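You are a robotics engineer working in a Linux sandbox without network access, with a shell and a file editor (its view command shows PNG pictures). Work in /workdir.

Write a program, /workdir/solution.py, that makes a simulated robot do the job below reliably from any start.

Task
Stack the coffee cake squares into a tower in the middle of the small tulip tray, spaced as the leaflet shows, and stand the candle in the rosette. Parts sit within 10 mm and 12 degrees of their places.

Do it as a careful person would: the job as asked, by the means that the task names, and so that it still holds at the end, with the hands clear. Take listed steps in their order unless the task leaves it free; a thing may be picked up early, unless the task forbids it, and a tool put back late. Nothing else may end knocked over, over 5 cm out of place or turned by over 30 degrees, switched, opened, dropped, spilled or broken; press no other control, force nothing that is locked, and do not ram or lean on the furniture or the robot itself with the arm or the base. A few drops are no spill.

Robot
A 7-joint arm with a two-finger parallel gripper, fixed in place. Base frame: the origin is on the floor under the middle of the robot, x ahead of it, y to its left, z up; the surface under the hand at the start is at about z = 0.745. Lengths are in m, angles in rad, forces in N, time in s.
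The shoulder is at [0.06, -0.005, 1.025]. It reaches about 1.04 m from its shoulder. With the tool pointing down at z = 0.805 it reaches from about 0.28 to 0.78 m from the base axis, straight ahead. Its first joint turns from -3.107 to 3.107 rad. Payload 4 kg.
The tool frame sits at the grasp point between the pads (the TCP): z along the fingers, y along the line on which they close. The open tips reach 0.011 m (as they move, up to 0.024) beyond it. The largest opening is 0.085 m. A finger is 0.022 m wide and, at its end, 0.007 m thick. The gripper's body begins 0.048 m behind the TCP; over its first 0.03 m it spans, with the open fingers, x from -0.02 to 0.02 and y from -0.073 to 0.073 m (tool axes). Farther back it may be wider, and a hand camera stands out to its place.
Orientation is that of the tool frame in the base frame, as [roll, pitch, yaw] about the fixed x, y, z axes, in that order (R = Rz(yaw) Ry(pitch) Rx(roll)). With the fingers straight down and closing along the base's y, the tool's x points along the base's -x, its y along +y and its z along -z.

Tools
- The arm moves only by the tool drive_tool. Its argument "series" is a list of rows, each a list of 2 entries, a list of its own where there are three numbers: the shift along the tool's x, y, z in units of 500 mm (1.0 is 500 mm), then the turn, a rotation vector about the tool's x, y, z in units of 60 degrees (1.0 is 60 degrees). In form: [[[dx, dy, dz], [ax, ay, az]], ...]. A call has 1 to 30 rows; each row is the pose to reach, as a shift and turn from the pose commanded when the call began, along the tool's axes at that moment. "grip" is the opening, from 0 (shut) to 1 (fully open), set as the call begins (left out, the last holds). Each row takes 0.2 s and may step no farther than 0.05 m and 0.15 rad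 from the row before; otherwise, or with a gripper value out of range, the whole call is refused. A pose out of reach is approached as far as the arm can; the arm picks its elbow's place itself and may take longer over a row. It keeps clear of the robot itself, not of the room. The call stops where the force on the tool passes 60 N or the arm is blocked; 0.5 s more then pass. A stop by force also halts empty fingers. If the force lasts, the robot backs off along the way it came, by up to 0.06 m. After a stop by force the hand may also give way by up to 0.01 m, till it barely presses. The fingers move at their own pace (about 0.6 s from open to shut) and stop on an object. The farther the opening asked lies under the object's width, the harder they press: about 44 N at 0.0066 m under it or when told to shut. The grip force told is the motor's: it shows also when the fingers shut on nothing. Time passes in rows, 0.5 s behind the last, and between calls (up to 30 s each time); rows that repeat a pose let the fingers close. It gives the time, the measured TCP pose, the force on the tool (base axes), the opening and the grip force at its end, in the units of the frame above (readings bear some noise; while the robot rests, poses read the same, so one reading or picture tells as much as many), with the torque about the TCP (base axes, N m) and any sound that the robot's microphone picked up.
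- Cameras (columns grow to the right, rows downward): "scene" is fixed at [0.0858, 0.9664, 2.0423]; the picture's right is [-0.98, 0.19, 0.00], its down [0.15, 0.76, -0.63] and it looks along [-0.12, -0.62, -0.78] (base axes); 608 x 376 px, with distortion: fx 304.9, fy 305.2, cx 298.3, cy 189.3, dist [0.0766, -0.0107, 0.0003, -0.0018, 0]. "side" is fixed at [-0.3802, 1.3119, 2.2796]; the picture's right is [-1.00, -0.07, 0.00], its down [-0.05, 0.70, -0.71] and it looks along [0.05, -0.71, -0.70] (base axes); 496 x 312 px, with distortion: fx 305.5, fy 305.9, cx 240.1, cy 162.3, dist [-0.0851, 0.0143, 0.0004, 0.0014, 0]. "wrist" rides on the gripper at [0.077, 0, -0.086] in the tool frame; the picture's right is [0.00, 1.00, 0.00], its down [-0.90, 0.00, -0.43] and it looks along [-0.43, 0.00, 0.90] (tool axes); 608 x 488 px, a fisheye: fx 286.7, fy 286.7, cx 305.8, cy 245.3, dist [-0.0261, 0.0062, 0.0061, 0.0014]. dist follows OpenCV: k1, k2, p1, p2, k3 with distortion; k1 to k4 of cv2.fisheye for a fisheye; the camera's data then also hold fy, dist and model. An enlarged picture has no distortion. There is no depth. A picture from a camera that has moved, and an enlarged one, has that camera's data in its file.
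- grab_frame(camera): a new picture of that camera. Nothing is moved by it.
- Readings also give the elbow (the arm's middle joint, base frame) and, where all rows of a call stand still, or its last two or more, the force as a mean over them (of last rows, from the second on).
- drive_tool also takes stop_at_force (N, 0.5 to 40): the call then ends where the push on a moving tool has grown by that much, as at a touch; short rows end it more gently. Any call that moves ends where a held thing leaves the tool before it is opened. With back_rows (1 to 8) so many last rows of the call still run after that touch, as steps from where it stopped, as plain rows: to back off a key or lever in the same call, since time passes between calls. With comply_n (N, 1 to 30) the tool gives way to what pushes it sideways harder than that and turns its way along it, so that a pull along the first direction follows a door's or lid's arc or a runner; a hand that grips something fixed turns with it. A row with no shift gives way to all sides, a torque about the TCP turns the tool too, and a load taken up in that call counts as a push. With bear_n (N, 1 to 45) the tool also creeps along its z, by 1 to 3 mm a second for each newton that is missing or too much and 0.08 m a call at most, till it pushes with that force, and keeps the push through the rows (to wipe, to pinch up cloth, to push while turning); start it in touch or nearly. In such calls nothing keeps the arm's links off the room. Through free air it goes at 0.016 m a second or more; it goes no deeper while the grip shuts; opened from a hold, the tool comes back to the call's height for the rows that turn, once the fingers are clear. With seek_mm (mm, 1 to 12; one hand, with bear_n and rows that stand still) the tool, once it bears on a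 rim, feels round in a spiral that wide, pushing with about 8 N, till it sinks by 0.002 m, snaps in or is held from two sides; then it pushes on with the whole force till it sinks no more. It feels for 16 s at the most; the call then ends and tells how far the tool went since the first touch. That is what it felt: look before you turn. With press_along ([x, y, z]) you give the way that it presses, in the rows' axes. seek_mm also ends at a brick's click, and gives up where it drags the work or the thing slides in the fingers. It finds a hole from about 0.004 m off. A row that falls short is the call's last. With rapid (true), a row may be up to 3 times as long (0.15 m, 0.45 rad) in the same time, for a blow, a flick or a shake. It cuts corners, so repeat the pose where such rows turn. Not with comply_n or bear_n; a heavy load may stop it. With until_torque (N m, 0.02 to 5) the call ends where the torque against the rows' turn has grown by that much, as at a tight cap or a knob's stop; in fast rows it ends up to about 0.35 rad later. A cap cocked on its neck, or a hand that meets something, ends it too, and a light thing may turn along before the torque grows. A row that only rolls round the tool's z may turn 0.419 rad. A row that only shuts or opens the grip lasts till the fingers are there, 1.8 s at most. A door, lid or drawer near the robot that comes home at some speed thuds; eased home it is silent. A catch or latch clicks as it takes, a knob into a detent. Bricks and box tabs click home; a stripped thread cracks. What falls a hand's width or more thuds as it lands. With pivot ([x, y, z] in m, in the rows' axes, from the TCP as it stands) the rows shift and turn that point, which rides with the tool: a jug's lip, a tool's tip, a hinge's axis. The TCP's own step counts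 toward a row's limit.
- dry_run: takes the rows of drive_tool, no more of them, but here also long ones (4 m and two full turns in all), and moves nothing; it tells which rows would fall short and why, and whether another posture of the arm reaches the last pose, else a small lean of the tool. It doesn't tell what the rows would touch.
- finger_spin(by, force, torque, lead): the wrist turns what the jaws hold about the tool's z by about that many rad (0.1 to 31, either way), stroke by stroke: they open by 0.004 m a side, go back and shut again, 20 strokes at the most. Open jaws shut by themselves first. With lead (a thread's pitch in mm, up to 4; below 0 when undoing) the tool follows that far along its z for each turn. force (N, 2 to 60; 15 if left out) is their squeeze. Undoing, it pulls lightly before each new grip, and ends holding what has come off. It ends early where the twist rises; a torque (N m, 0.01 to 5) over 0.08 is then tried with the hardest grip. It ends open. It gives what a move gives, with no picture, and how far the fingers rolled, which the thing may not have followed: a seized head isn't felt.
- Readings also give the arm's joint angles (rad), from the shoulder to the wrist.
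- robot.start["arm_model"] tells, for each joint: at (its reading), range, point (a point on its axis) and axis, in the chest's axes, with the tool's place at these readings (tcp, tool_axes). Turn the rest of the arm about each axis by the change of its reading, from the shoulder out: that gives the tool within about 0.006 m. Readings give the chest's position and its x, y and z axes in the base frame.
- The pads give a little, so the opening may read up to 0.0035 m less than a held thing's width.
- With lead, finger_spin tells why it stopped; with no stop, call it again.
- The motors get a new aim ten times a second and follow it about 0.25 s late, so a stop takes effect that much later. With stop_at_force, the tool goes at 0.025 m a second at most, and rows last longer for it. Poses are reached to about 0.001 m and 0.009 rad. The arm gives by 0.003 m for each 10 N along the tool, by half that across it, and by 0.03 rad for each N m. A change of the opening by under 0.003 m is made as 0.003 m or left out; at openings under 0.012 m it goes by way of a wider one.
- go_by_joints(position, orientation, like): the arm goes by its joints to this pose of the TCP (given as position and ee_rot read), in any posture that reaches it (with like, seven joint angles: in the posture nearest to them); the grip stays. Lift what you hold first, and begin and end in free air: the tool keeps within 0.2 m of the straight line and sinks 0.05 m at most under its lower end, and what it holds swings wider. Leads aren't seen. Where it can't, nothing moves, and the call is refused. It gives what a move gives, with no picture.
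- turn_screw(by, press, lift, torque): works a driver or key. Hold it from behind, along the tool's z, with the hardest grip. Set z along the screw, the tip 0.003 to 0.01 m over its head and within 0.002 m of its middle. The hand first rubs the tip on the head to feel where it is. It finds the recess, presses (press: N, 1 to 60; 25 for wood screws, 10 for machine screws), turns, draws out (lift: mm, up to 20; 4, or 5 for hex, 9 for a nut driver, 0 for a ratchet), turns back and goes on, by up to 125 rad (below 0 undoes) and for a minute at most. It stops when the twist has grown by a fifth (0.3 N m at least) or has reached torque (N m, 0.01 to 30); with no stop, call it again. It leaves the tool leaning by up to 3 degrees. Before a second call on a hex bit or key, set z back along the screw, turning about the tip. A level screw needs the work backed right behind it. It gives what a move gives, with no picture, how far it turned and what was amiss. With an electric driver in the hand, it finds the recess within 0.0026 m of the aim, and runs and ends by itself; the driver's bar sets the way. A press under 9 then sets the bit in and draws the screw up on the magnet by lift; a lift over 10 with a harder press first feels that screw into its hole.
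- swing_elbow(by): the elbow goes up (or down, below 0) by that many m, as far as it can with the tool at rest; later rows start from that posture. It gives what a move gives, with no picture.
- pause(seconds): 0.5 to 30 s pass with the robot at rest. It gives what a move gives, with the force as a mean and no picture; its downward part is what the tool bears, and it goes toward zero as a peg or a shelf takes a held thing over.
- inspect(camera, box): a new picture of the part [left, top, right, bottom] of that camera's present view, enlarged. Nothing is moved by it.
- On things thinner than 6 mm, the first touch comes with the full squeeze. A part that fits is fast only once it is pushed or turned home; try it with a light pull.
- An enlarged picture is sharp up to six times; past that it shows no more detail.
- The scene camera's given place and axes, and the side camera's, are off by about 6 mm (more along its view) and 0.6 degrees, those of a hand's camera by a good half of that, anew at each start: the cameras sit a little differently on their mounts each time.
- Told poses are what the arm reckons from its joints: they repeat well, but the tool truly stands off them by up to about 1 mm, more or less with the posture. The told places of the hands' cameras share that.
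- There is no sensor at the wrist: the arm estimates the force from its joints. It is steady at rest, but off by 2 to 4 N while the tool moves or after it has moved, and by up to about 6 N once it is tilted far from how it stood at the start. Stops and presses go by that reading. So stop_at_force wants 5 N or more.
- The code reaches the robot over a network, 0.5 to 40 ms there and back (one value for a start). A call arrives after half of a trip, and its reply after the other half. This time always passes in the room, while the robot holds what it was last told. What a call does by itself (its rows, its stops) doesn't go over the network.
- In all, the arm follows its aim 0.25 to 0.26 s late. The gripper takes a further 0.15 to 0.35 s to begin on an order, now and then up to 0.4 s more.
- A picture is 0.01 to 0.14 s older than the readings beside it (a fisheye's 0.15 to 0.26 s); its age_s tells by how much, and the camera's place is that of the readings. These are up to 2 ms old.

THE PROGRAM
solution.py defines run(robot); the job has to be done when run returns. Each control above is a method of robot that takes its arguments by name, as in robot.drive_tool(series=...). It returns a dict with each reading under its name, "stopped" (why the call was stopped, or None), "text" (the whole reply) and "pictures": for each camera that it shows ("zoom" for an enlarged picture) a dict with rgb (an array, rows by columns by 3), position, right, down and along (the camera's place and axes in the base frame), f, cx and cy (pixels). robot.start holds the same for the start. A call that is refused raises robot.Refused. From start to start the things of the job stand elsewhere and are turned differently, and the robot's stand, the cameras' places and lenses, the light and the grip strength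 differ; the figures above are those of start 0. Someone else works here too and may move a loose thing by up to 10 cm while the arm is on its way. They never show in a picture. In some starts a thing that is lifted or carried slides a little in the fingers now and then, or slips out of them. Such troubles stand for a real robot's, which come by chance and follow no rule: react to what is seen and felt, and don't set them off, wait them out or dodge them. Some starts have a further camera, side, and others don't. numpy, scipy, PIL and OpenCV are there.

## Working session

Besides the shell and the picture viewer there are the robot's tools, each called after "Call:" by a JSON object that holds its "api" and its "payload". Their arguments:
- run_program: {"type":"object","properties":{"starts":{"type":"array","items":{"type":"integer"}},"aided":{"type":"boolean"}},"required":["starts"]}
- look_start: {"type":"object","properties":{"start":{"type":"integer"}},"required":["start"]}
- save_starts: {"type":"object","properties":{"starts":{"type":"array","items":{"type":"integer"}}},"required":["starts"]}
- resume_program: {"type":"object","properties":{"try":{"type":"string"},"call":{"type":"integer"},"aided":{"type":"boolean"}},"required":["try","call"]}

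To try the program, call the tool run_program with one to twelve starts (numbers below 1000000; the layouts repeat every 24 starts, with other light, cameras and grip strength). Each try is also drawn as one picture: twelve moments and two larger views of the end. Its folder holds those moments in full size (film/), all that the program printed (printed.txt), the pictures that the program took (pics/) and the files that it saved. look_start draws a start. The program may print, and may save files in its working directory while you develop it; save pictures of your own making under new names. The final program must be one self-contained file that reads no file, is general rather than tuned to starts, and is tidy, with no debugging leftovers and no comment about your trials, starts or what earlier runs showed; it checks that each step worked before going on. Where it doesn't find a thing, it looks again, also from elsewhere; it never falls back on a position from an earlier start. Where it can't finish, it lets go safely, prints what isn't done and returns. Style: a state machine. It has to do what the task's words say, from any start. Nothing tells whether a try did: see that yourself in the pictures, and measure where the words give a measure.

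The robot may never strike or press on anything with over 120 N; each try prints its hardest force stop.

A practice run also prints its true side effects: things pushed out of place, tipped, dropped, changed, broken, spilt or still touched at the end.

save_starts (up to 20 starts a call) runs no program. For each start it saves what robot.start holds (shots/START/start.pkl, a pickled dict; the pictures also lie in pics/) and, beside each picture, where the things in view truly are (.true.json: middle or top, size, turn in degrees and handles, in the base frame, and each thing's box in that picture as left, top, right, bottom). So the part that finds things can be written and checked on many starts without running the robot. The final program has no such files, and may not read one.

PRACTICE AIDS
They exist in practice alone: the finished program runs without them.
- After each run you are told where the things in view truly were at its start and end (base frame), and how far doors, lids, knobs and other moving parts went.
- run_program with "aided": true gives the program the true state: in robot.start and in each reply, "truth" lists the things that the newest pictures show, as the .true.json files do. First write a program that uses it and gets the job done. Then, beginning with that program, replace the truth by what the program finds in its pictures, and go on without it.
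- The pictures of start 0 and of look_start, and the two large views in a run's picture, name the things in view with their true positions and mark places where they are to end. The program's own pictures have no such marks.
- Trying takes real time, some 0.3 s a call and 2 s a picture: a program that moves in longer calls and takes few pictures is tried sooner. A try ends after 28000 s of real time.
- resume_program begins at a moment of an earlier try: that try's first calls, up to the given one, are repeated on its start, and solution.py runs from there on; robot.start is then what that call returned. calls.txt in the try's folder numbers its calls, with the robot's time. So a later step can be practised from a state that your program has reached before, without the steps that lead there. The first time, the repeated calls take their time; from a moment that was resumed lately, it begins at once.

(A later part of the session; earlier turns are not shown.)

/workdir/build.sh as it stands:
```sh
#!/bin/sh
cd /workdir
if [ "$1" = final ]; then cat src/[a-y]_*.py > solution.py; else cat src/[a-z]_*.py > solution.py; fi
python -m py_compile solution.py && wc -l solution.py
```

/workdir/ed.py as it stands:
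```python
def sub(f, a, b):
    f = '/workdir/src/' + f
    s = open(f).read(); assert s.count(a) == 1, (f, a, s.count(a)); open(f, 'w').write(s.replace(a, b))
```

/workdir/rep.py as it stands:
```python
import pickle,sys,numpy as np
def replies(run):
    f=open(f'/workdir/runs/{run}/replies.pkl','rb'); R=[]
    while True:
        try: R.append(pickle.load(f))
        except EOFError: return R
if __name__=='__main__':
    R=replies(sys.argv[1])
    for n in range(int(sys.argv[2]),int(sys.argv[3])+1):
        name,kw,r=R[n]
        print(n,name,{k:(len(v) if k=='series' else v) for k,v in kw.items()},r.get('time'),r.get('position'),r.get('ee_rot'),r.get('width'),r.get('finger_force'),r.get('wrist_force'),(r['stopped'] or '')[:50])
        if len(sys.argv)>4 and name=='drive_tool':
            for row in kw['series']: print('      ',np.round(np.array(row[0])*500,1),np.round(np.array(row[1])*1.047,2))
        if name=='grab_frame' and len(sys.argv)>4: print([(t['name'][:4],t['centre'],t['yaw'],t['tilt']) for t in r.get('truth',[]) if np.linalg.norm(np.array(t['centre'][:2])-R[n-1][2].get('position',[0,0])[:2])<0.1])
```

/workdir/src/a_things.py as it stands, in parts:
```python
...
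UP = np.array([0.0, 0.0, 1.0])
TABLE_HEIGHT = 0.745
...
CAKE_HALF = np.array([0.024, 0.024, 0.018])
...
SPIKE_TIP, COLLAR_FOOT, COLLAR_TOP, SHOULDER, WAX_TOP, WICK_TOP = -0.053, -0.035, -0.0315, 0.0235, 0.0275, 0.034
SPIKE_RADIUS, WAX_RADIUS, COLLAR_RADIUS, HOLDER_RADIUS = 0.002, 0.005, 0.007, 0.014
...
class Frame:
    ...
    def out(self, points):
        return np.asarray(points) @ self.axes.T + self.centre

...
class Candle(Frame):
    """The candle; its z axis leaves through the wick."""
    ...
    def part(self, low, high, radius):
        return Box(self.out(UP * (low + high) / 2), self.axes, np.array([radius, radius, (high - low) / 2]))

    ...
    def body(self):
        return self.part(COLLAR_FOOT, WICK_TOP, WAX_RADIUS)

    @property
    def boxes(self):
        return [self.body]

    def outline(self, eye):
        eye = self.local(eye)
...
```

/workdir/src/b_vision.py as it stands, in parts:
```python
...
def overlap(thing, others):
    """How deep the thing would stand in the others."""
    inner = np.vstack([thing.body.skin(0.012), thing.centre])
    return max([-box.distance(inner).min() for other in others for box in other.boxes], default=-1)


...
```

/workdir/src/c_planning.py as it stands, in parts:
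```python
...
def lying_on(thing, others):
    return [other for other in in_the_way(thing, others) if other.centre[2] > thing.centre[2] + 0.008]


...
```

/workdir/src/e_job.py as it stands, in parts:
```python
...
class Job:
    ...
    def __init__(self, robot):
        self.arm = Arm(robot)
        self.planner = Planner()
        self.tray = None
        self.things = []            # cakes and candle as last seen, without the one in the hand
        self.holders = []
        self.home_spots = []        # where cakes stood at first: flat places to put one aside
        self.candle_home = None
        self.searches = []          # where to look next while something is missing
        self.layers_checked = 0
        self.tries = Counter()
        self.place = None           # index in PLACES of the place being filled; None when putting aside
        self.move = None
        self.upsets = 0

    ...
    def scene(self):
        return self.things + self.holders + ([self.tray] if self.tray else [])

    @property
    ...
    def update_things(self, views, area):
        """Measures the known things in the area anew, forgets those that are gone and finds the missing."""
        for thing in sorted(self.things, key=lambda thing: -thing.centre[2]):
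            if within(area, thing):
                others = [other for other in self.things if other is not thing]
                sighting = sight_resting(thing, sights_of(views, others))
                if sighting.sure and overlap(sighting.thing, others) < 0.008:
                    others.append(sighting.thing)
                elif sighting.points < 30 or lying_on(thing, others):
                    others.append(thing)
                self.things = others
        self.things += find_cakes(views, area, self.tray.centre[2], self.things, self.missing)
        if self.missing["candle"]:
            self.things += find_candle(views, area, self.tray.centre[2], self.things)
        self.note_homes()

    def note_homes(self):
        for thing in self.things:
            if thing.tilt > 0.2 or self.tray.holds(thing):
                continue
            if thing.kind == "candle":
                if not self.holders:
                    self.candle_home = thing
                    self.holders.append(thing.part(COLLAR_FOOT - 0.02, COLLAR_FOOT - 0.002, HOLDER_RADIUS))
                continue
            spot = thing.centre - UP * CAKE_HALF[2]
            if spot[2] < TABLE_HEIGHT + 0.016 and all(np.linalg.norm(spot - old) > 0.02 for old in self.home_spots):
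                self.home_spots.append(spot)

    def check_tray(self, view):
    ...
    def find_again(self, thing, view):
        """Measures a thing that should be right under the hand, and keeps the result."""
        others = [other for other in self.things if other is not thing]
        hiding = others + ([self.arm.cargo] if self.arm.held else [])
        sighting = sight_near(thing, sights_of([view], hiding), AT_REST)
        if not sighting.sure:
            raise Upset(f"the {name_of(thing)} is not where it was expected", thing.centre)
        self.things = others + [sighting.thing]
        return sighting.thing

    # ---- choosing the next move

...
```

View /workdir/v/x.png

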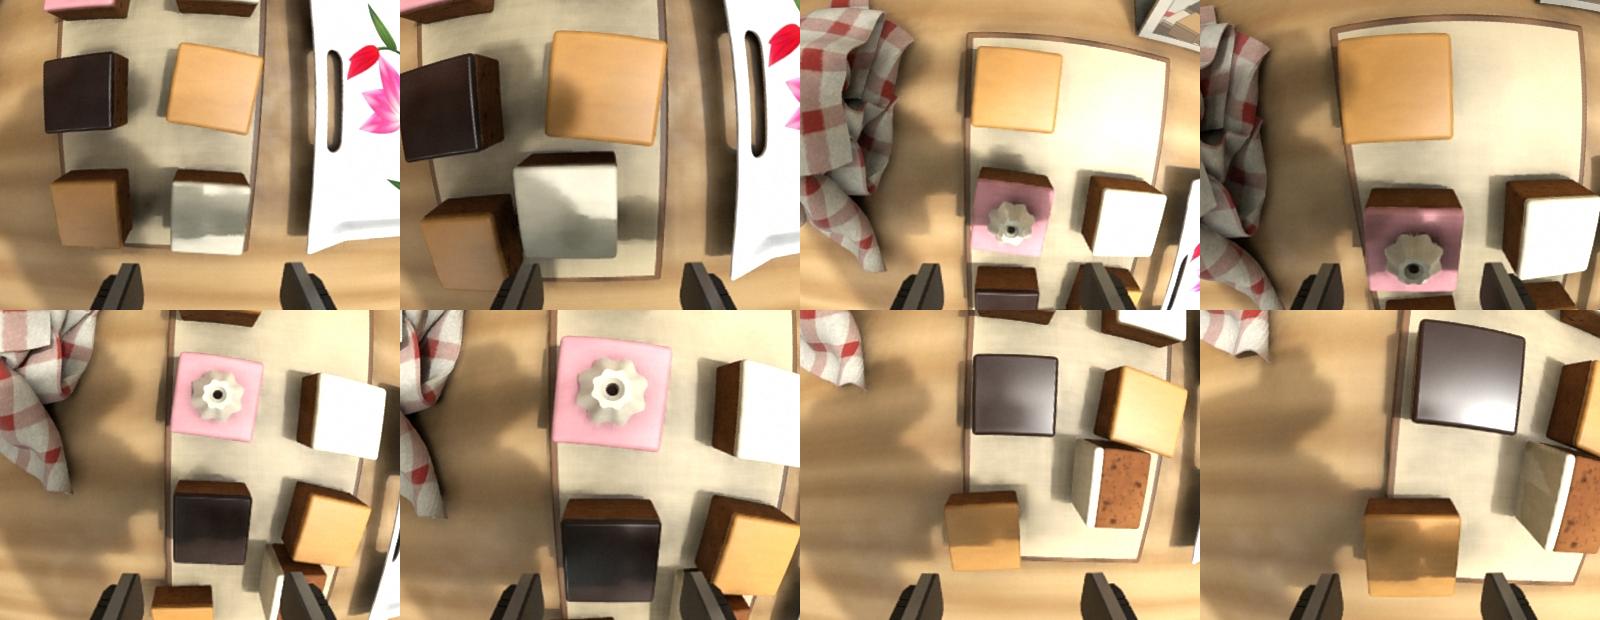

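```bash
cd /workdir && python - <<'E'
from ed import sub
sub('e_job.py', '''                if sighting.sure and overlap(sighting.thing, others) < 0.008:
                    others.append(sighting.thing)
                elif sighting.points < 30 or lying_on(thing, others):
                    others.append(thing)
''', '''                hidden = sighting.points < 40
                if sighting.sure and not hidden and overlap(sighting.thing, others) < 0.008:
                    others.append(sighting.thing)
                elif hidden or lying_on(thing, others):
                    others.append(thing)
''')
sub('e_job.py', '''            if thing.kind == "candle":
                if not self.holders:
                    self.candle_home = thing
                    self.holders.append(thing.part(COLLAR_FOOT - 0.02, COLLAR_FOOT - 0.002, HOLDER_RADIUS))
                continue
            spot = thing.centre - UP * CAKE_HALF[2]
            if spot[2] < TABLE_HEIGHT + 0.016 and all(np.linalg.norm(spot - old) > 0.02 for old in self.home_spots):
                self.home_spots.append(spot)
''', '''            spot = thing.out(UP * (SPIKE_TIP if thing.kind == "candle" else -CAKE_HALF[2]))
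            if spot[2] > TABLE_HEIGHT + 0.022:
                continue
            if thing.kind == "candle":
                self.candle_home = Candle(spot - UP * SPIKE_TIP, np.eye(3))
            elif all(np.linalg.norm(spot - old) > 0.02 for old in self.home_spots):
                self.home_spots.append(spot)
''')
sub('e_job.py', '''        self.holders = []
''', '')
sub('e_job.py', '''        return self.things + self.holders + ([self.tray] if self.tray else [])
''', '''        return self.things + [part for part in (self.tray, self.candle_home and self.candle_home.holder) if part]
''')
sub('e_job.py', '''        self.things = others + [sighting.thing]
        return sighting.thing
''', '''        self.things = others + [sighting.thing]
        self.note_homes()
        return sighting.thing
''')
sub('a_things.py', '''        return self.part(COLLAR_FOOT, WICK_TOP, WAX_RADIUS)

''', '''        return self.part(COLLAR_FOOT, WICK_TOP, WAX_RADIUS)

    @property
    def holder(self):
        return self.part(SPIKE_TIP, COLLAR_FOOT - 0.002, HOLDER_RADIUS)

''')
E
./build.sh
```

```text
1564 solution.py
```

Call:
{"api": "run_program", "payload": {"starts": [7,8,9,11,13,14], "aided": true}}

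```text
start 7: the program ran to its end; ended at 639 s after 481 calls; force stops 0; side effects: none; picture: runs/026_start7/film.png
truly, at the start (base frame, m): small tulip tray middle [0.58, 0.04, 0.761], turned -90.0 degrees; chocolate-topped cake square middle [0.655, -0.184, 0.773], turned -88.0 degrees; white-iced cake square middle [0.532, -0.355, 0.763], turned 63.0 degrees; white-iced cake square middle [0.648, 0.267, 0.773], turned -93.0 degrees; white-iced cake square middle [0.495, -0.184, 0.773], turned -83.0 degrees; chocolate-topped cake square middle [0.575, -0.266, 0.773], turned -84.0 degrees; chocolate-topped cake square middle [0.735, -0.184, 0.773], turned -85.0 degrees; white-iced cake square middle [0.502, 0.268, 0.773], turned 88.0 degrees; chocolate-topped cake square middle [0.578, 0.357, 0.773], turned -86.0 degrees; chocolate-topped cake square middle [0.655, -0.266, 0.773], turned -88.0 degrees; coffee-iced cake square middle [0.568, 0.27, 0.773], turned -98.0 degrees; coffee-iced cake square middle [0.491, 0.355, 0.773], turned -91.0 degrees; coffee-iced cake square middle [0.731, 0.346, 0.773], turned -95.0 degrees; coffee-iced cake square middle [0.575, -0.184, 0.773], turned -85.0 degrees; rosette cake square middle [0.651, 0.349, 0.78], turned -98.0 degrees; birthday candle middle [0.735, -0.266, 0.798], turned -90.0 degrees
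truly, at the end (base frame, m): small tulip tray middle [0.58, 0.04, 0.761], turned -90.0 degrees; chocolate-topped cake square middle [0.578, 0.04, 0.767], turned -90.0 degrees; white-iced cake square middle [0.579, -0.026, 0.767], turned 89.0 degrees; white-iced cake square middle [0.578, 0.106, 0.767], turned -90.0 degrees; white-iced cake square middle [0.645, 0.038, 0.767], turned 0.0 degrees; chocolate-topped cake square middle [0.642, 0.104, 0.767], turned -90.0 degrees; chocolate-topped cake square middle [0.514, 0.105, 0.767], turned 0.0 degrees; white-iced cake square middle [0.513, 0.04, 0.767], turned 90.0 degrees; chocolate-topped cake square middle [0.514, -0.024, 0.767], turned -90.0 degrees; chocolate-topped cake square middle [0.643, -0.024, 0.767], turned -90.0 degrees; coffee-iced cake square middle [0.546, 0.008, 0.803], turned -90.0 degrees; coffee-iced cake square middle [0.612, 0.07, 0.803], turned 0.0 degrees; coffee-iced cake square middle [0.546, 0.071, 0.803], turned 0.0 degrees; coffee-iced cake square middle [0.61, 0.008, 0.803], turned -90.0 degrees; rosette cake square middle [0.58, 0.041, 0.846], turned -91.0 degrees; birthday candle middle [0.577, 0.041, 0.896], turned 143.0 degrees
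Done: the tower stands and the candle is in the rosette.

start 8: the program ran to its end; ended at 654 s after 482 calls; force stops 0; side effects: none; picture: runs/026_start8/film.png
truly, at the start (base frame, m): small tulip tray middle [0.599, -0.11, 0.761], turned -90.0 degrees; chocolate-topped cake square middle [0.648, -0.337, 0.773], turned -90.0 degrees; white-iced cake square middle [0.486, -0.414, 0.773], turned -96.0 degrees; white-iced cake square middle [0.655, 0.114, 0.773], turned -91.0 degrees; white-iced cake square middle [0.488, -0.332, 0.773], turned -85.0 degrees; chocolate-topped cake square middle [0.566, -0.417, 0.773], turned -86.0 degrees; chocolate-topped cake square middle [0.728, -0.34, 0.773], turned -87.0 degrees; white-iced cake square middle [0.495, 0.114, 0.773], turned -91.0 degrees; chocolate-topped cake square middle [0.575, 0.196, 0.773], turned -90.0 degrees; chocolate-topped cake square middle [0.646, -0.419, 0.773], turned -89.0 degrees; coffee-iced cake square middle [0.575, 0.114, 0.773], turned -96.0 degrees; coffee-iced cake square middle [0.495, 0.196, 0.773], turned -89.0 degrees; coffee-iced cake square middle [0.735, 0.196, 0.773], turned -93.0 degrees; coffee-iced cake square middle [0.568, -0.335, 0.773], turned -86.0 degrees; rosette cake square middle [0.655, 0.196, 0.78], turned -96.0 degrees; birthday candle middle [0.726, -0.422, 0.798], turned -92.0 degrees
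truly, at the end (base frame, m): small tulip tray middle [0.599, -0.11, 0.761], turned -90.0 degrees; chocolate-topped cake square middle [0.534, -0.175, 0.767], turned -90.0 degrees; white-iced cake square middle [0.664, -0.11, 0.767], turned 180.0 degrees; white-iced cake square middle [0.597, -0.176, 0.767], turned -90.0 degrees; white-iced cake square middle [0.532, -0.109, 0.767], turned 180.0 degrees; chocolate-topped cake square middle [0.662, -0.175, 0.767], turned -90.0 degrees; chocolate-topped cake square middle [0.534, -0.046, 0.767], turned 90.0 degrees; white-iced cake square middle [0.598, -0.045, 0.767], turned -90.0 degrees; chocolate-topped cake square middle [0.598, -0.11, 0.767], turned -90.0 degrees; chocolate-topped cake square middle [0.663, -0.046, 0.767], turned -90.0 degrees; coffee-iced cake square middle [0.629, -0.142, 0.803], turned -90.0 degrees; coffee-iced cake square middle [0.566, -0.142, 0.803], turned -90.0 degrees; coffee-iced cake square middle [0.567, -0.076, 0.803], turned -90.0 degrees; coffee-iced cake square middle [0.631, -0.078, 0.803], turned 180.0 degrees; rosette cake square middle [0.598, -0.112, 0.846], turned -90.0 degrees; birthday candle middle [0.598, -0.108, 0.896], turned 85.0 degrees
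Done: the tower stands and the candle is in the rosette.

start 9: the program ran to its end; ended at 632 s after 473 calls; force stops 0; side effects: none; picture: runs/026_start9/film.png
truly, at the start (base frame, m): small tulip tray middle [0.596, 0.143, 0.761], turned -92.0 degrees; chocolate-topped cake square middle [0.655, -0.084, 0.773], turned -88.0 degrees; white-iced cake square middle [0.495, -0.194, 0.773], turned 33.0 degrees; white-iced cake square middle [0.655, 0.364, 0.773], turned -91.0 degrees; white-iced cake square middle [0.495, -0.084, 0.773], turned -83.0 degrees; chocolate-topped cake square middle [0.575, -0.166, 0.773], turned -84.0 degrees; chocolate-topped cake square middle [0.735, -0.084, 0.773], turned -85.0 degrees; white-iced cake square middle [0.495, 0.364, 0.773], turned -91.0 degrees; chocolate-topped cake square middle [0.575, 0.446, 0.773], turned -90.0 degrees; chocolate-topped cake square middle [0.655, -0.166, 0.773], turned -88.0 degrees; coffee-iced cake square middle [0.575, 0.364, 0.773], turned -96.0 degrees; coffee-iced cake square middle [0.495, 0.446, 0.773], turned -89.0 degrees; coffee-iced cake square middle [0.735, 0.446, 0.773], turned -93.0 degrees; coffee-iced cake square middle [0.575, -0.084, 0.773], turned -85.0 degrees; rosette cake square middle [0.655, 0.446, 0.78], turned -96.0 degrees; birthday candle middle [0.735, -0.166, 0.798], turned -90.0 degrees
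truly, at the end (base frame, m): small tulip tray middle [0.596, 0.143, 0.761], turned -92.0 degrees; chocolate-topped cake square middle [0.595, 0.142, 0.767], turned -92.0 degrees; white-iced cake square middle [0.592, 0.076, 0.767], turned 89.0 degrees; white-iced cake square middle [0.661, 0.139, 0.767], turned -2.0 degrees; white-iced cake square middle [0.597, 0.208, 0.767], turned -92.0 degrees; chocolate-topped cake square middle [0.661, 0.204, 0.767], turned -92.0 degrees; chocolate-topped cake square middle [0.657, 0.075, 0.767], turned -2.0 degrees; white-iced cake square middle [0.53, 0.144, 0.767], turned -92.0 degrees; chocolate-topped cake square middle [0.529, 0.081, 0.767], turned -92.0 degrees; chocolate-topped cake square middle [0.533, 0.209, 0.767], turned -92.0 degrees; coffee-iced cake square middle [0.627, 0.173, 0.803], turned -91.0 degrees; coffee-iced cake square middle [0.563, 0.11, 0.803], turned -2.0 degrees; coffee-iced cake square middle [0.629, 0.109, 0.803], turned -2.0 degrees; coffee-iced cake square middle [0.564, 0.176, 0.803], turned -92.0 degrees; rosette cake square middle [0.595, 0.143, 0.846], turned -91.0 degrees; birthday candle middle [0.592, 0.142, 0.896], turned 179.0 degrees
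Done: the tower stands and the candle is in the rosette.

start 11: the program ran to its end; ended at 636 s after 470 calls; force stops 0; side effects: none; picture: runs/026_start11/film.png
truly, at the start (base frame, m): small tulip tray middle [0.591, -0.057, 0.761], turned -88.0 degrees; chocolate-topped cake square middle [0.655, -0.284, 0.773], turned -88.0 degrees; white-iced cake square middle [0.538, -0.453, 0.763], turned -112.0 degrees; white-iced cake square middle [0.655, 0.164, 0.773], turned -91.0 degrees; white-iced cake square middle [0.495, -0.284, 0.773], turned -83.0 degrees; chocolate-topped cake square middle [0.575, -0.366, 0.773], turned -84.0 degrees; chocolate-topped cake square middle [0.735, -0.284, 0.773], turned -85.0 degrees; white-iced cake square middle [0.495, 0.164, 0.773], turned -91.0 degrees; chocolate-topped cake square middle [0.575, 0.246, 0.773], turned -90.0 degrees; chocolate-topped cake square middle [0.655, -0.366, 0.773], turned -88.0 degrees; coffee-iced cake square middle [0.575, 0.164, 0.773], turned -96.0 degrees; coffee-iced cake square middle [0.495, 0.246, 0.773], turned -89.0 degrees; coffee-iced cake square middle [0.735, 0.246, 0.773], turned -93.0 degrees; coffee-iced cake square middle [0.575, -0.284, 0.773], turned -85.0 degrees; rosette cake square middle [0.655, 0.246, 0.78], turned -96.0 degrees; birthday candle middle [0.735, -0.366, 0.798], turned -90.0 degrees
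truly, at the end (base frame, m): small tulip tray middle [0.591, -0.057, 0.761], turned -88.0 degrees; chocolate-topped cake square middle [0.656, -0.12, 0.767], turned -88.0 degrees; white-iced cake square middle [0.592, -0.125, 0.767], turned -89.0 degrees; white-iced cake square middle [0.657, -0.054, 0.767], turned -178.0 degrees; white-iced cake square middle [0.525, -0.058, 0.767], turned -178.0 degrees; chocolate-topped cake square middle [0.529, -0.125, 0.767], turned -88.0 degrees; chocolate-topped cake square middle [0.524, 0.003, 0.767], turned -178.0 degrees; white-iced cake square middle [0.589, 0.008, 0.767], turned -89.0 degrees; chocolate-topped cake square middle [0.59, -0.058, 0.767], turned -89.0 degrees; chocolate-topped cake square middle [0.652, 0.008, 0.767], turned -88.0 degrees; coffee-iced cake square middle [0.622, -0.089, 0.803], turned -88.0 degrees; coffee-iced cake square middle [0.559, -0.091, 0.803], turned -88.0 degrees; coffee-iced cake square middle [0.558, -0.025, 0.803], turned -88.0 degrees; coffee-iced cake square middle [0.623, -0.023, 0.803], turned -179.0 degrees; rosette cake square middle [0.589, -0.058, 0.846], turned -88.0 degrees; birthday candle middle [0.591, -0.061, 0.896], turned 30.0 degrees
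Done: the tower stands and the candle is in the rosette.

start 13: the program ran to its end; ended at 2286 s after 1951 calls; force stops 0; side effects: none; picture: runs/026_start13/film.png
truly, at the start (base frame, m): small tulip tray middle [0.58, -0.06, 0.761], turned -90.0 degrees; chocolate-topped cake square middle [0.655, -0.284, 0.773], turned -88.0 degrees; white-iced cake square middle [0.495, -0.366, 0.773], turned -94.0 degrees; white-iced cake square middle [0.655, 0.164, 0.773], turned -91.0 degrees; white-iced cake square middle [0.495, -0.284, 0.773], turned -83.0 degrees; chocolate-topped cake square middle [0.575, -0.366, 0.773], turned -84.0 degrees; chocolate-topped cake square middle [0.735, -0.284, 0.773], turned -85.0 degrees; white-iced cake square middle [0.495, 0.164, 0.773], turned -91.0 degrees; chocolate-topped cake square middle [0.575, 0.246, 0.773], turned -90.0 degrees; chocolate-topped cake square middle [0.655, -0.366, 0.773], turned -88.0 degrees; coffee-iced cake square middle [0.575, 0.164, 0.773], turned -96.0 degrees; coffee-iced cake square middle [0.495, 0.246, 0.773], turned -89.0 degrees; coffee-iced cake square middle [0.735, 0.246, 0.773], turned -93.0 degrees; coffee-iced cake square middle [0.575, -0.284, 0.773], turned -85.0 degrees; rosette cake square middle [0.646, 0.271, 0.78], turned -136.0 degrees; candle board middle [0.615, -0.325, 0.759], turned -90.0 degrees
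truly, at the end (base frame, m): small tulip tray middle [0.58, -0.06, 0.761], turned -90.0 degrees; chocolate-topped cake square middle [0.642, -0.124, 0.767], turned -90.0 degrees; white-iced cake square middle [0.578, 0.006, 0.767], turned -90.0 degrees; white-iced cake square middle [0.577, -0.125, 0.767], turned -90.0 degrees; white-iced cake square middle [0.646, -0.058, 0.767], turned -180.0 degrees; chocolate-topped cake square middle [0.515, -0.123, 0.767], turned -90.0 degrees; chocolate-topped cake square middle [0.514, 0.006, 0.767], turned 90.0 degrees; white-iced cake square middle [0.495, 0.164, 0.773], turned -91.0 degrees; chocolate-topped cake square middle [0.578, -0.06, 0.767], turned -90.0 degrees; chocolate-topped cake square middle [0.643, 0.004, 0.767], turned -90.0 degrees; coffee-iced cake square middle [0.575, 0.164, 0.773], turned -96.0 degrees; coffee-iced cake square middle [0.495, 0.246, 0.773], turned -89.0 degrees; coffee-iced cake square middle [0.735, 0.246, 0.773], turned -93.0 degrees; coffee-iced cake square middle [0.575, -0.284, 0.773], turned -85.0 degrees; rosette cake square middle [0.646, 0.271, 0.78], turned -136.0 degrees; birthday candle middle [0.735, -0.366, 0.798], turned -90.0 degrees
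Not done: chocolate in layer 1, white in layer 1, coffee in layer 2, coffee in layer 2, co

start 14: the program ran to its end; ended at 632 s after 472 calls; force stops 0; side effects: none; picture: runs/026_start14/film.png
truly, at the start (base frame, m): small tulip tray middle [0.58, -0.06, 0.761], turned -90.0 degrees; chocolate-topped cake square middle [0.659, -0.275, 0.773], turned -58.0 degrees; white-iced cake square middle [0.535, -0.454, 0.763], turned -171.0 degrees; white-iced cake square middle [0.655, 0.164, 0.773], turned -91.0 degrees; white-iced cake square middle [0.495, -0.284, 0.773], turned -83.0 degrees; chocolate-topped cake square middle [0.575, -0.366, 0.773], turned -84.0 degrees; chocolate-topped cake square middle [0.735, -0.284, 0.773], turned -85.0 degrees; white-iced cake square middle [0.495, 0.164, 0.773], turned -91.0 degrees; chocolate-topped cake square middle [0.575, 0.246, 0.773], turned -90.0 degrees; chocolate-topped cake square middle [0.655, -0.366, 0.773], turned -88.0 degrees; coffee-iced cake square middle [0.575, 0.164, 0.773], turned -96.0 degrees; coffee-iced cake square middle [0.495, 0.246, 0.773], turned -89.0 degrees; coffee-iced cake square middle [0.735, 0.246, 0.773], turned -93.0 degrees; coffee-iced cake square middle [0.575, -0.284, 0.773], turned -85.0 degrees; rosette cake square middle [0.655, 0.246, 0.78], turned -96.0 degrees; birthday candle middle [0.735, -0.366, 0.798], turned -90.0 degrees
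truly, at the end (base frame, m): small tulip tray middle [0.58, -0.06, 0.761], turned -90.0 degrees; chocolate-topped cake square middle [0.643, -0.124, 0.767], turned 0.0 degrees; white-iced cake square middle [0.644, -0.061, 0.767], turned -90.0 degrees; white-iced cake square middle [0.579, -0.126, 0.767], turned -90.0 degrees; white-iced cake square middle [0.515, -0.059, 0.767], turned 180.0 degrees; chocolate-topped cake square middle [0.516, -0.123, 0.767], turned -90.0 degrees; chocolate-topped cake square middle [0.516, 0.004, 0.767], turned 180.0 degrees; white-iced cake square middle [0.58, 0.006, 0.767], turned -90.0 degrees; chocolate-topped cake square middle [0.58, -0.061, 0.767], turned -90.0 degrees; chocolate-topped cake square middle [0.644, 0.004, 0.767], turned -90.0 degrees; coffee-iced cake square middle [0.611, -0.092, 0.803], turned -90.0 degrees; coffee-iced cake square middle [0.547, -0.091, 0.803], turned -90.0 degrees; coffee-iced cake square middle [0.546, -0.027, 0.803], turned -179.0 degrees; coffee-iced cake square middle [0.613, -0.027, 0.803], turned -180.0 degrees; rosette cake square middle [0.579, -0.06, 0.846], turned -89.0 degrees; birthday candle middle [0.579, -0.061, 0.897], turned 118.0 degrees
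Done: the tower stands and the candle is in the rosette.
```

```bash
cd /workdir; grep -n "^MOVE" runs/026_start13/out.txt | cut -c1-165 | sed -n '1,14p'; N=$(grep -n "^MOVE" runs/026_start13/out.txt | sed -n 8p | cut -d: -f1); sed -n "$N,+45p" runs/026_start13/out.txt | cut -c1-150; grep "^MOVE" runs/026_start13/out.txt | wc -l
```

```text
23:MOVE 0 0 ('choco [575 247 772] y-0 t0 err [-0.4  0.9 -1.2] y-0 (true tilt 0)', 'grasp', [-0.0, 0.0, 0.0], 0.062, 'drop', [-0.0, 0.0, 0.0], np.float64(0.02))
41:MOVE 1 1 ('choco [ 656 -284  771] y2 t0 err [ 0.6  0.4 -2. ] y0 (true tilt 0)', 'grasp', [0.04, -0.0, 0.0], 0.062, 'drop', [-0.0, 0.0, 0.0], np.float64(0.02))
60:MOVE 2 2 ('choco [ 575 -366  771] y5 t0 err [-0.5  0.3 -1.7] y-1 (true tilt 0)', 'grasp', [0.08, -0.0, -0.0], 0.062, 'drop', [-0.0, 0.0, -0.0], np.float64(0.03))
80:MOVE 3 3 ('choco [ 655 -366  771] y1 t0 err [ 0.4 -0.2 -1.9] y-1 (true tilt 0)', 'grasp', [0.02, -0.0, 0.1], 0.062, 'drop', [-0.0, 0.0, 0.1], np.float64(0.09))
98:MOVE 4 4 ('choco [ 736 -284  771] y4 t0 err [ 1.4  0.2 -1.8] y-1 (true tilt 0)', 'grasp', [-3.06, 0.0, -0.2], 0.062, 'drop', [-0.0, -0.0, -0.2], np.float64(0.43))
116:MOVE 5 5 ('white [655 164 771] y-1 t0 err [ 0.1 -0.5 -2. ] y0 (true tilt 0)', 'grasp', [-0.02, 0.0, 0.0], 0.062, 'drop', [-0.0, 0.0, -0.0], np.float64(0.39))
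134:MOVE 6 6 ('white [ 494 -366  771] y-3 t0 err [-1.4  0.1 -2. ] y1 (true tilt 0)', 'grasp', [-0.06, 0.0, 0.0], 0.062, 'drop', [-0.0, -0.0, -0.0], np.float64(0.42))
152:MOVE 7 7 ('white [ 494 -283  770] y7 t0 err [-1.2  1.1 -2.6] y0 (true tilt 0)', 'grasp', [0.12, -0.0, 0.0], 0.062, 'drop', [-1.57, -0.0, -0.0], np.float64(0.44))
170:MOVE 8 None ('choco [515   5 767] y-1 t0 err [1.3 0.1 0.1] y-1 (true tilt 0)', 'grasp', [-0.01, 0.0, 0.0], 0.062, 'drop', [-0.79, 0.0, 0.0], np.float64(0.0))
185:MOVE 4 4 ('choco [ 494 -365  773] y45 t0 err [ 0.8 -0.4 -0.1] y-0 (true tilt 0)', 'grasp', [-0.79, 0.0, 0.0], 0.062, 'drop', [-0.0, 0.0, -0.0], np.float64(0.0))
205:MOVE 8 None ('choco [515   5 765] y-1 t0 err [-0.5 -0.1 -1.6] y-1 (true tilt 0)', 'grasp', [-0.01, 0.0, 0.0], 0.062, 'drop', [-0.79, 0.0, -0.0], np.float64(0.0))
220:MOVE 4 4 ('choco [ 492 -364  770] y45 t0 err [-0.2  0.9 -2.5] y-0 (true tilt 0)', 'grasp', [-0.79, -0.0, 0.0], 0.062, 'drop', [-0.0, 0.0, -0.01], np.float64(0.0)
238:MOVE 8 None ('choco [515   5 765] y-0 t0 err [ 0.4  0.3 -1.8] y-0 (true tilt 0)', 'grasp', [-0.01, -0.0, 0.0], 0.062, 'drop', [-0.79, 0.0, -0.01], np.float64(0.0
255:MOVE 4 4 ('choco [ 491 -364  770] y45 t0 err [-0.7  1.3 -3. ] y-0 (true tilt 0)', 'grasp', [-0.79, 0.0, 0.0], 0.062, 'drop', [-0.0, 0.0, 0.0], np.float64(0.0))
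MOVE 7 7 ('white [ 494 -283  770] y7 t0 err [-1.2  1.1 -2.6] y0 (true tilt 0)', 'grasp', [0.12, -0.0, 0.0], 0.062, 'drop', [-1.57, -0.0, -0.0], np.flo
[223 302s] approach
     seen white [ 496 -283  772] y6 t0 err [ 0.9  0.9 -0.5] y-1 (true tilt 0) c0.91 s0.99 n56
     seen white [ 496 -283  773] y7 t0 err [1.3 0.8 0.3] y-0 (true tilt 0) c0.95 s0.96 n56
     seen white [ 496 -283  773] y6 t1 err [1.4 0.6 0.3] y-1 (true tilt 0) c0.96 s1.00 n56
[230 311s] grip
     fingers True 0.0448 1.9
[236 318s] carry
[237 322s] lower
     held white [646 -59 827] y-0 t1 err [ 0.2 -1.   0.4] y-0 (true tilt 1) in hand [-0.2 -0.1 19.9] c0.86 s0.98 n45 0.0448 1.7
     tray c0.00 s1.00 n40 [-0.9  0.9  0.4]
     held white [646 -60 775] y0 t0 err [ 0.3 -1.6  0.5] y0 (true tilt 1) in hand [-0.  -0.1 19.7] c0.86 s0.83 n45 0.0448 1.6
     tray c0.00 s0.63 n30 [-0.6 -0.6  2. ]
[243 329s] release
     fingers True 0.0525 0.0
[248 334s] check
     tray c0.00 s1.00 n44 [-0.4  1.  -1.5]
     seen white [646 -59 768] y-1 t0 err [ 0.1 -0.9  1.1] y-1 (true tilt 0) c0.72 s0.98 n56 misfit 0.25
MOVE 8 None ('choco [515   5 767] y-1 t0 err [1.3 0.1 0.1] y-1 (true tilt 0)', 'grasp', [-0.01, 0.0, 0.0], 0.062, 'drop', [-0.79, 0.0, 0.0], np.float6
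[249 334s] approach
     seen choco [514   5 767] y-1 t0 err [0.3 0.2 0.2] y-1 (true tilt 0) c0.85 s1.00 n48
     seen choco [515   5 767] y-1 t0 err [0.7 0.1 0.3] y-1 (true tilt 0) c0.86 s1.00 n48
     seen choco [515   5 768] y-1 t0 err [0.8 0.4 0.5] y-1 (true tilt 0) c0.87 s1.00 n44
[256 344s] grip
     fingers True 0.0444 2.4
[263 353s] carry
[265 357s] lower
     held choco [ 494 -366  832] y45 t0 err [ 1.3 -0.7  1.1] y-0 (true tilt 0) in hand [-0.3 -0.4 20.5] c0.85 s1.00 n36 0.0444 2.0
     held choco [ 494 -366  779] y-45 t0 err [ 1.  -0.8  0.3] y0 (true tilt 1) in hand [-0.2 -0.1 20.6] c0.79 s0.85 n35 0.0444 2.6
[271 363s] release
     fingers True 0.0525 0.0
[276 369s] check
     seen choco [ 494 -365  773] y45 t0 err [ 0.8 -0.4 -0.1] y-0 (true tilt 0) c0.93 s0.95 n48
MOVE 4 4 ('choco [ 494 -365  773] y45 t0 err [ 0.8 -0.4 -0.1] y-0 (true tilt 0)', 'grasp', [-0.79, 0.0, 0.0], 0.062, 'drop', [-0.0, 0.0, -0.0], np.flo
[277 369s] approach
     seen choco [ 494 -366  773] y-45 t0 err [ 1.  -0.7  0.2] y0 (true tilt 0) c0.87 s0.99 n48
     seen choco [ 494 -365  774] y-45 t0 err [ 1.  -0.3  0.6] y0 (true tilt 0) c0.83 s0.99 n48
     seen choco [ 494 -365  774] y45 t0 err [ 0.8 -0.4  0.8] y-0 (true tilt 0) c0.79 s0.95 n48
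[284 376s] grip
     !! call 286 drive_tool stopped in row 1: the held thing left the tool; the commande [] 0.0458 0.1 [-1.5, -3.8, -0.6]
     fingers True 0.0445 0.7
     fingers True 0.0416 2.9
[295 389s] carry
[296 392s] lower
     held choco [517   5 827] y0 t0 err [ 0.7 -0.3  0.7] y0 (true tilt 0) in hand [ 0.3 -0.1 19.9] c0.85 s0.89 n36 0.0416 3.2
     tray c0.00 s0.98 n62 [ 0.1 -0.9 -1.1]
71
```

```bash
cd /workdir && sed -n "1,23p" runs/026_start13/out.txt | cut -c1-130; python rep.py 026_start13 284 292 | cut -c1-180
```

```text
[0 0s] start
[1 8s] find_tray
   tray tray [580 -59 745] y-0 t0 err [-0.2  0.6  0.4] y-0 (true tilt 0) mount [-1.4 -0.2 -5.  -4.5  4.   2.4]
[13 30s] search [ 620.  -329.4  745. ]
      choco [ 655 -366  771] y1 t0 err [ 0.4 -0.2 -1.9] y-1 (true tilt 0)
      choco [ 736 -284  771] y4 t0 err [ 1.4  0.2 -1.8] y-1 (true tilt 0)
      choco [ 656 -284  771] y2 t0 err [ 0.6  0.4 -2. ] y0 (true tilt 0)
      white [ 494 -366  771] y-3 t0 err [-1.4  0.1 -2. ] y1 (true tilt 0)
      choco [ 575 -366  771] y5 t0 err [-0.5  0.3 -1.7] y-1 (true tilt 0)
      white [ 494 -283  770] y7 t0 err [-1.2  1.1 -2.6] y0 (true tilt 0)
      coffe [ 575 -283  771] y5 t0 err [-0.1  0.7 -2.4] y0 (true tilt 0)
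      white [ 820 -241  797] y21 t55 err [324.9  42.9  23.5] y14 (true tilt 0)
      candl [ 736 -367  810] y8 t1
   missing {'chocolate': 1, 'white': 1, 'coffee': 3, 'rosette': 1}
[23 46s] search [620.  210.6 745. ]
      coffe [736 246 772] y-3 t0 err [ 1.2  0.1 -1.2] y-0 (true tilt 0)
      choco [575 247 772] y-0 t0 err [-0.4  0.9 -1.2] y-0 (true tilt 0)
      roset [646 272 771] y43 t0 err [ 0.5  0.8 -2.1] y-1 (true tilt 0)
      white [655 164 771] y-1 t0 err [ 0.1 -0.5 -2. ] y0 (true tilt 0)
      coffe [494 247 772] y1 t0 err [-0.9  1.2 -1. ] y-0 (true tilt 0)
      coffe [574 164 771] y-6 t0 err [-1.1 -0.2 -1.6] y0 (true tilt 0)
   missing {}
MOVE 0 0 ('choco [575 247 772] y-0 t0 err [-0.4  0.9 -1.2] y-0 (true tilt 0)', 'grasp', [-0.0, 0.0, 0.0], 0.062, 'drop', [-0.0, 0.
284 grab_frame {'camera': 'wrist'} None None None None None None 
285 drive_tool {'series': 1, 'grip': 0.56} 376.8 [0.4945, -0.3645, 0.7935] [-3.136, 0.002, -0.784] 0.0476 0.2 [-1.3, -2.3, 0.4] 
286 drive_tool {'series': 1, 'grip': 0.5223529411764706} 378.7 [0.4942, -0.3646, 0.7934] [-3.136, 0.0, -0.784] 0.0458 0.1 [-1.5, -3.8, -0.6] stopped in row 1: the held thing left t
287 pause {'seconds': 0.5} 379.7 [0.4943, -0.3647, 0.7938] [-3.136, 0.0, -0.784] 0.0437 2.8 [-1.6, -3.9, 0.2] 
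288 pause {'seconds': 0.5} 380.8 [0.4945, -0.3647, 0.7931] [-3.136, -0.002, -0.784] 0.0444 0.1 [-1.3, -4.0, -1.1] 
289 pause {'seconds': 0.5} 381.8 [0.4946, -0.3648, 0.7934] [-3.136, -0.002, -0.784] 0.0444 0.8 [-1.2, -4.1, -1.6] 
290 pause {'seconds': 0.5} 382.8 [0.4946, -0.3648, 0.7934] [-3.136, -0.002, -0.784] 0.0448 1.3 [-1.3, -4.0, -1.5] 
291 drive_tool {'series': 1, 'grip': 0.48470588235294115} 384.0 [0.4947, -0.3649, 0.7937] [-3.136, -0.002, -0.784] 0.0416 2.7 [-1.1, -4.1, -0.9] 
292 pause {'seconds': 0.5} 385.0 [0.4947, -0.3649, 0.7937] [-3.136, -0.002, -0.784] 0.0416 3.1 [-1.0, -4.2, -0.6] 
```

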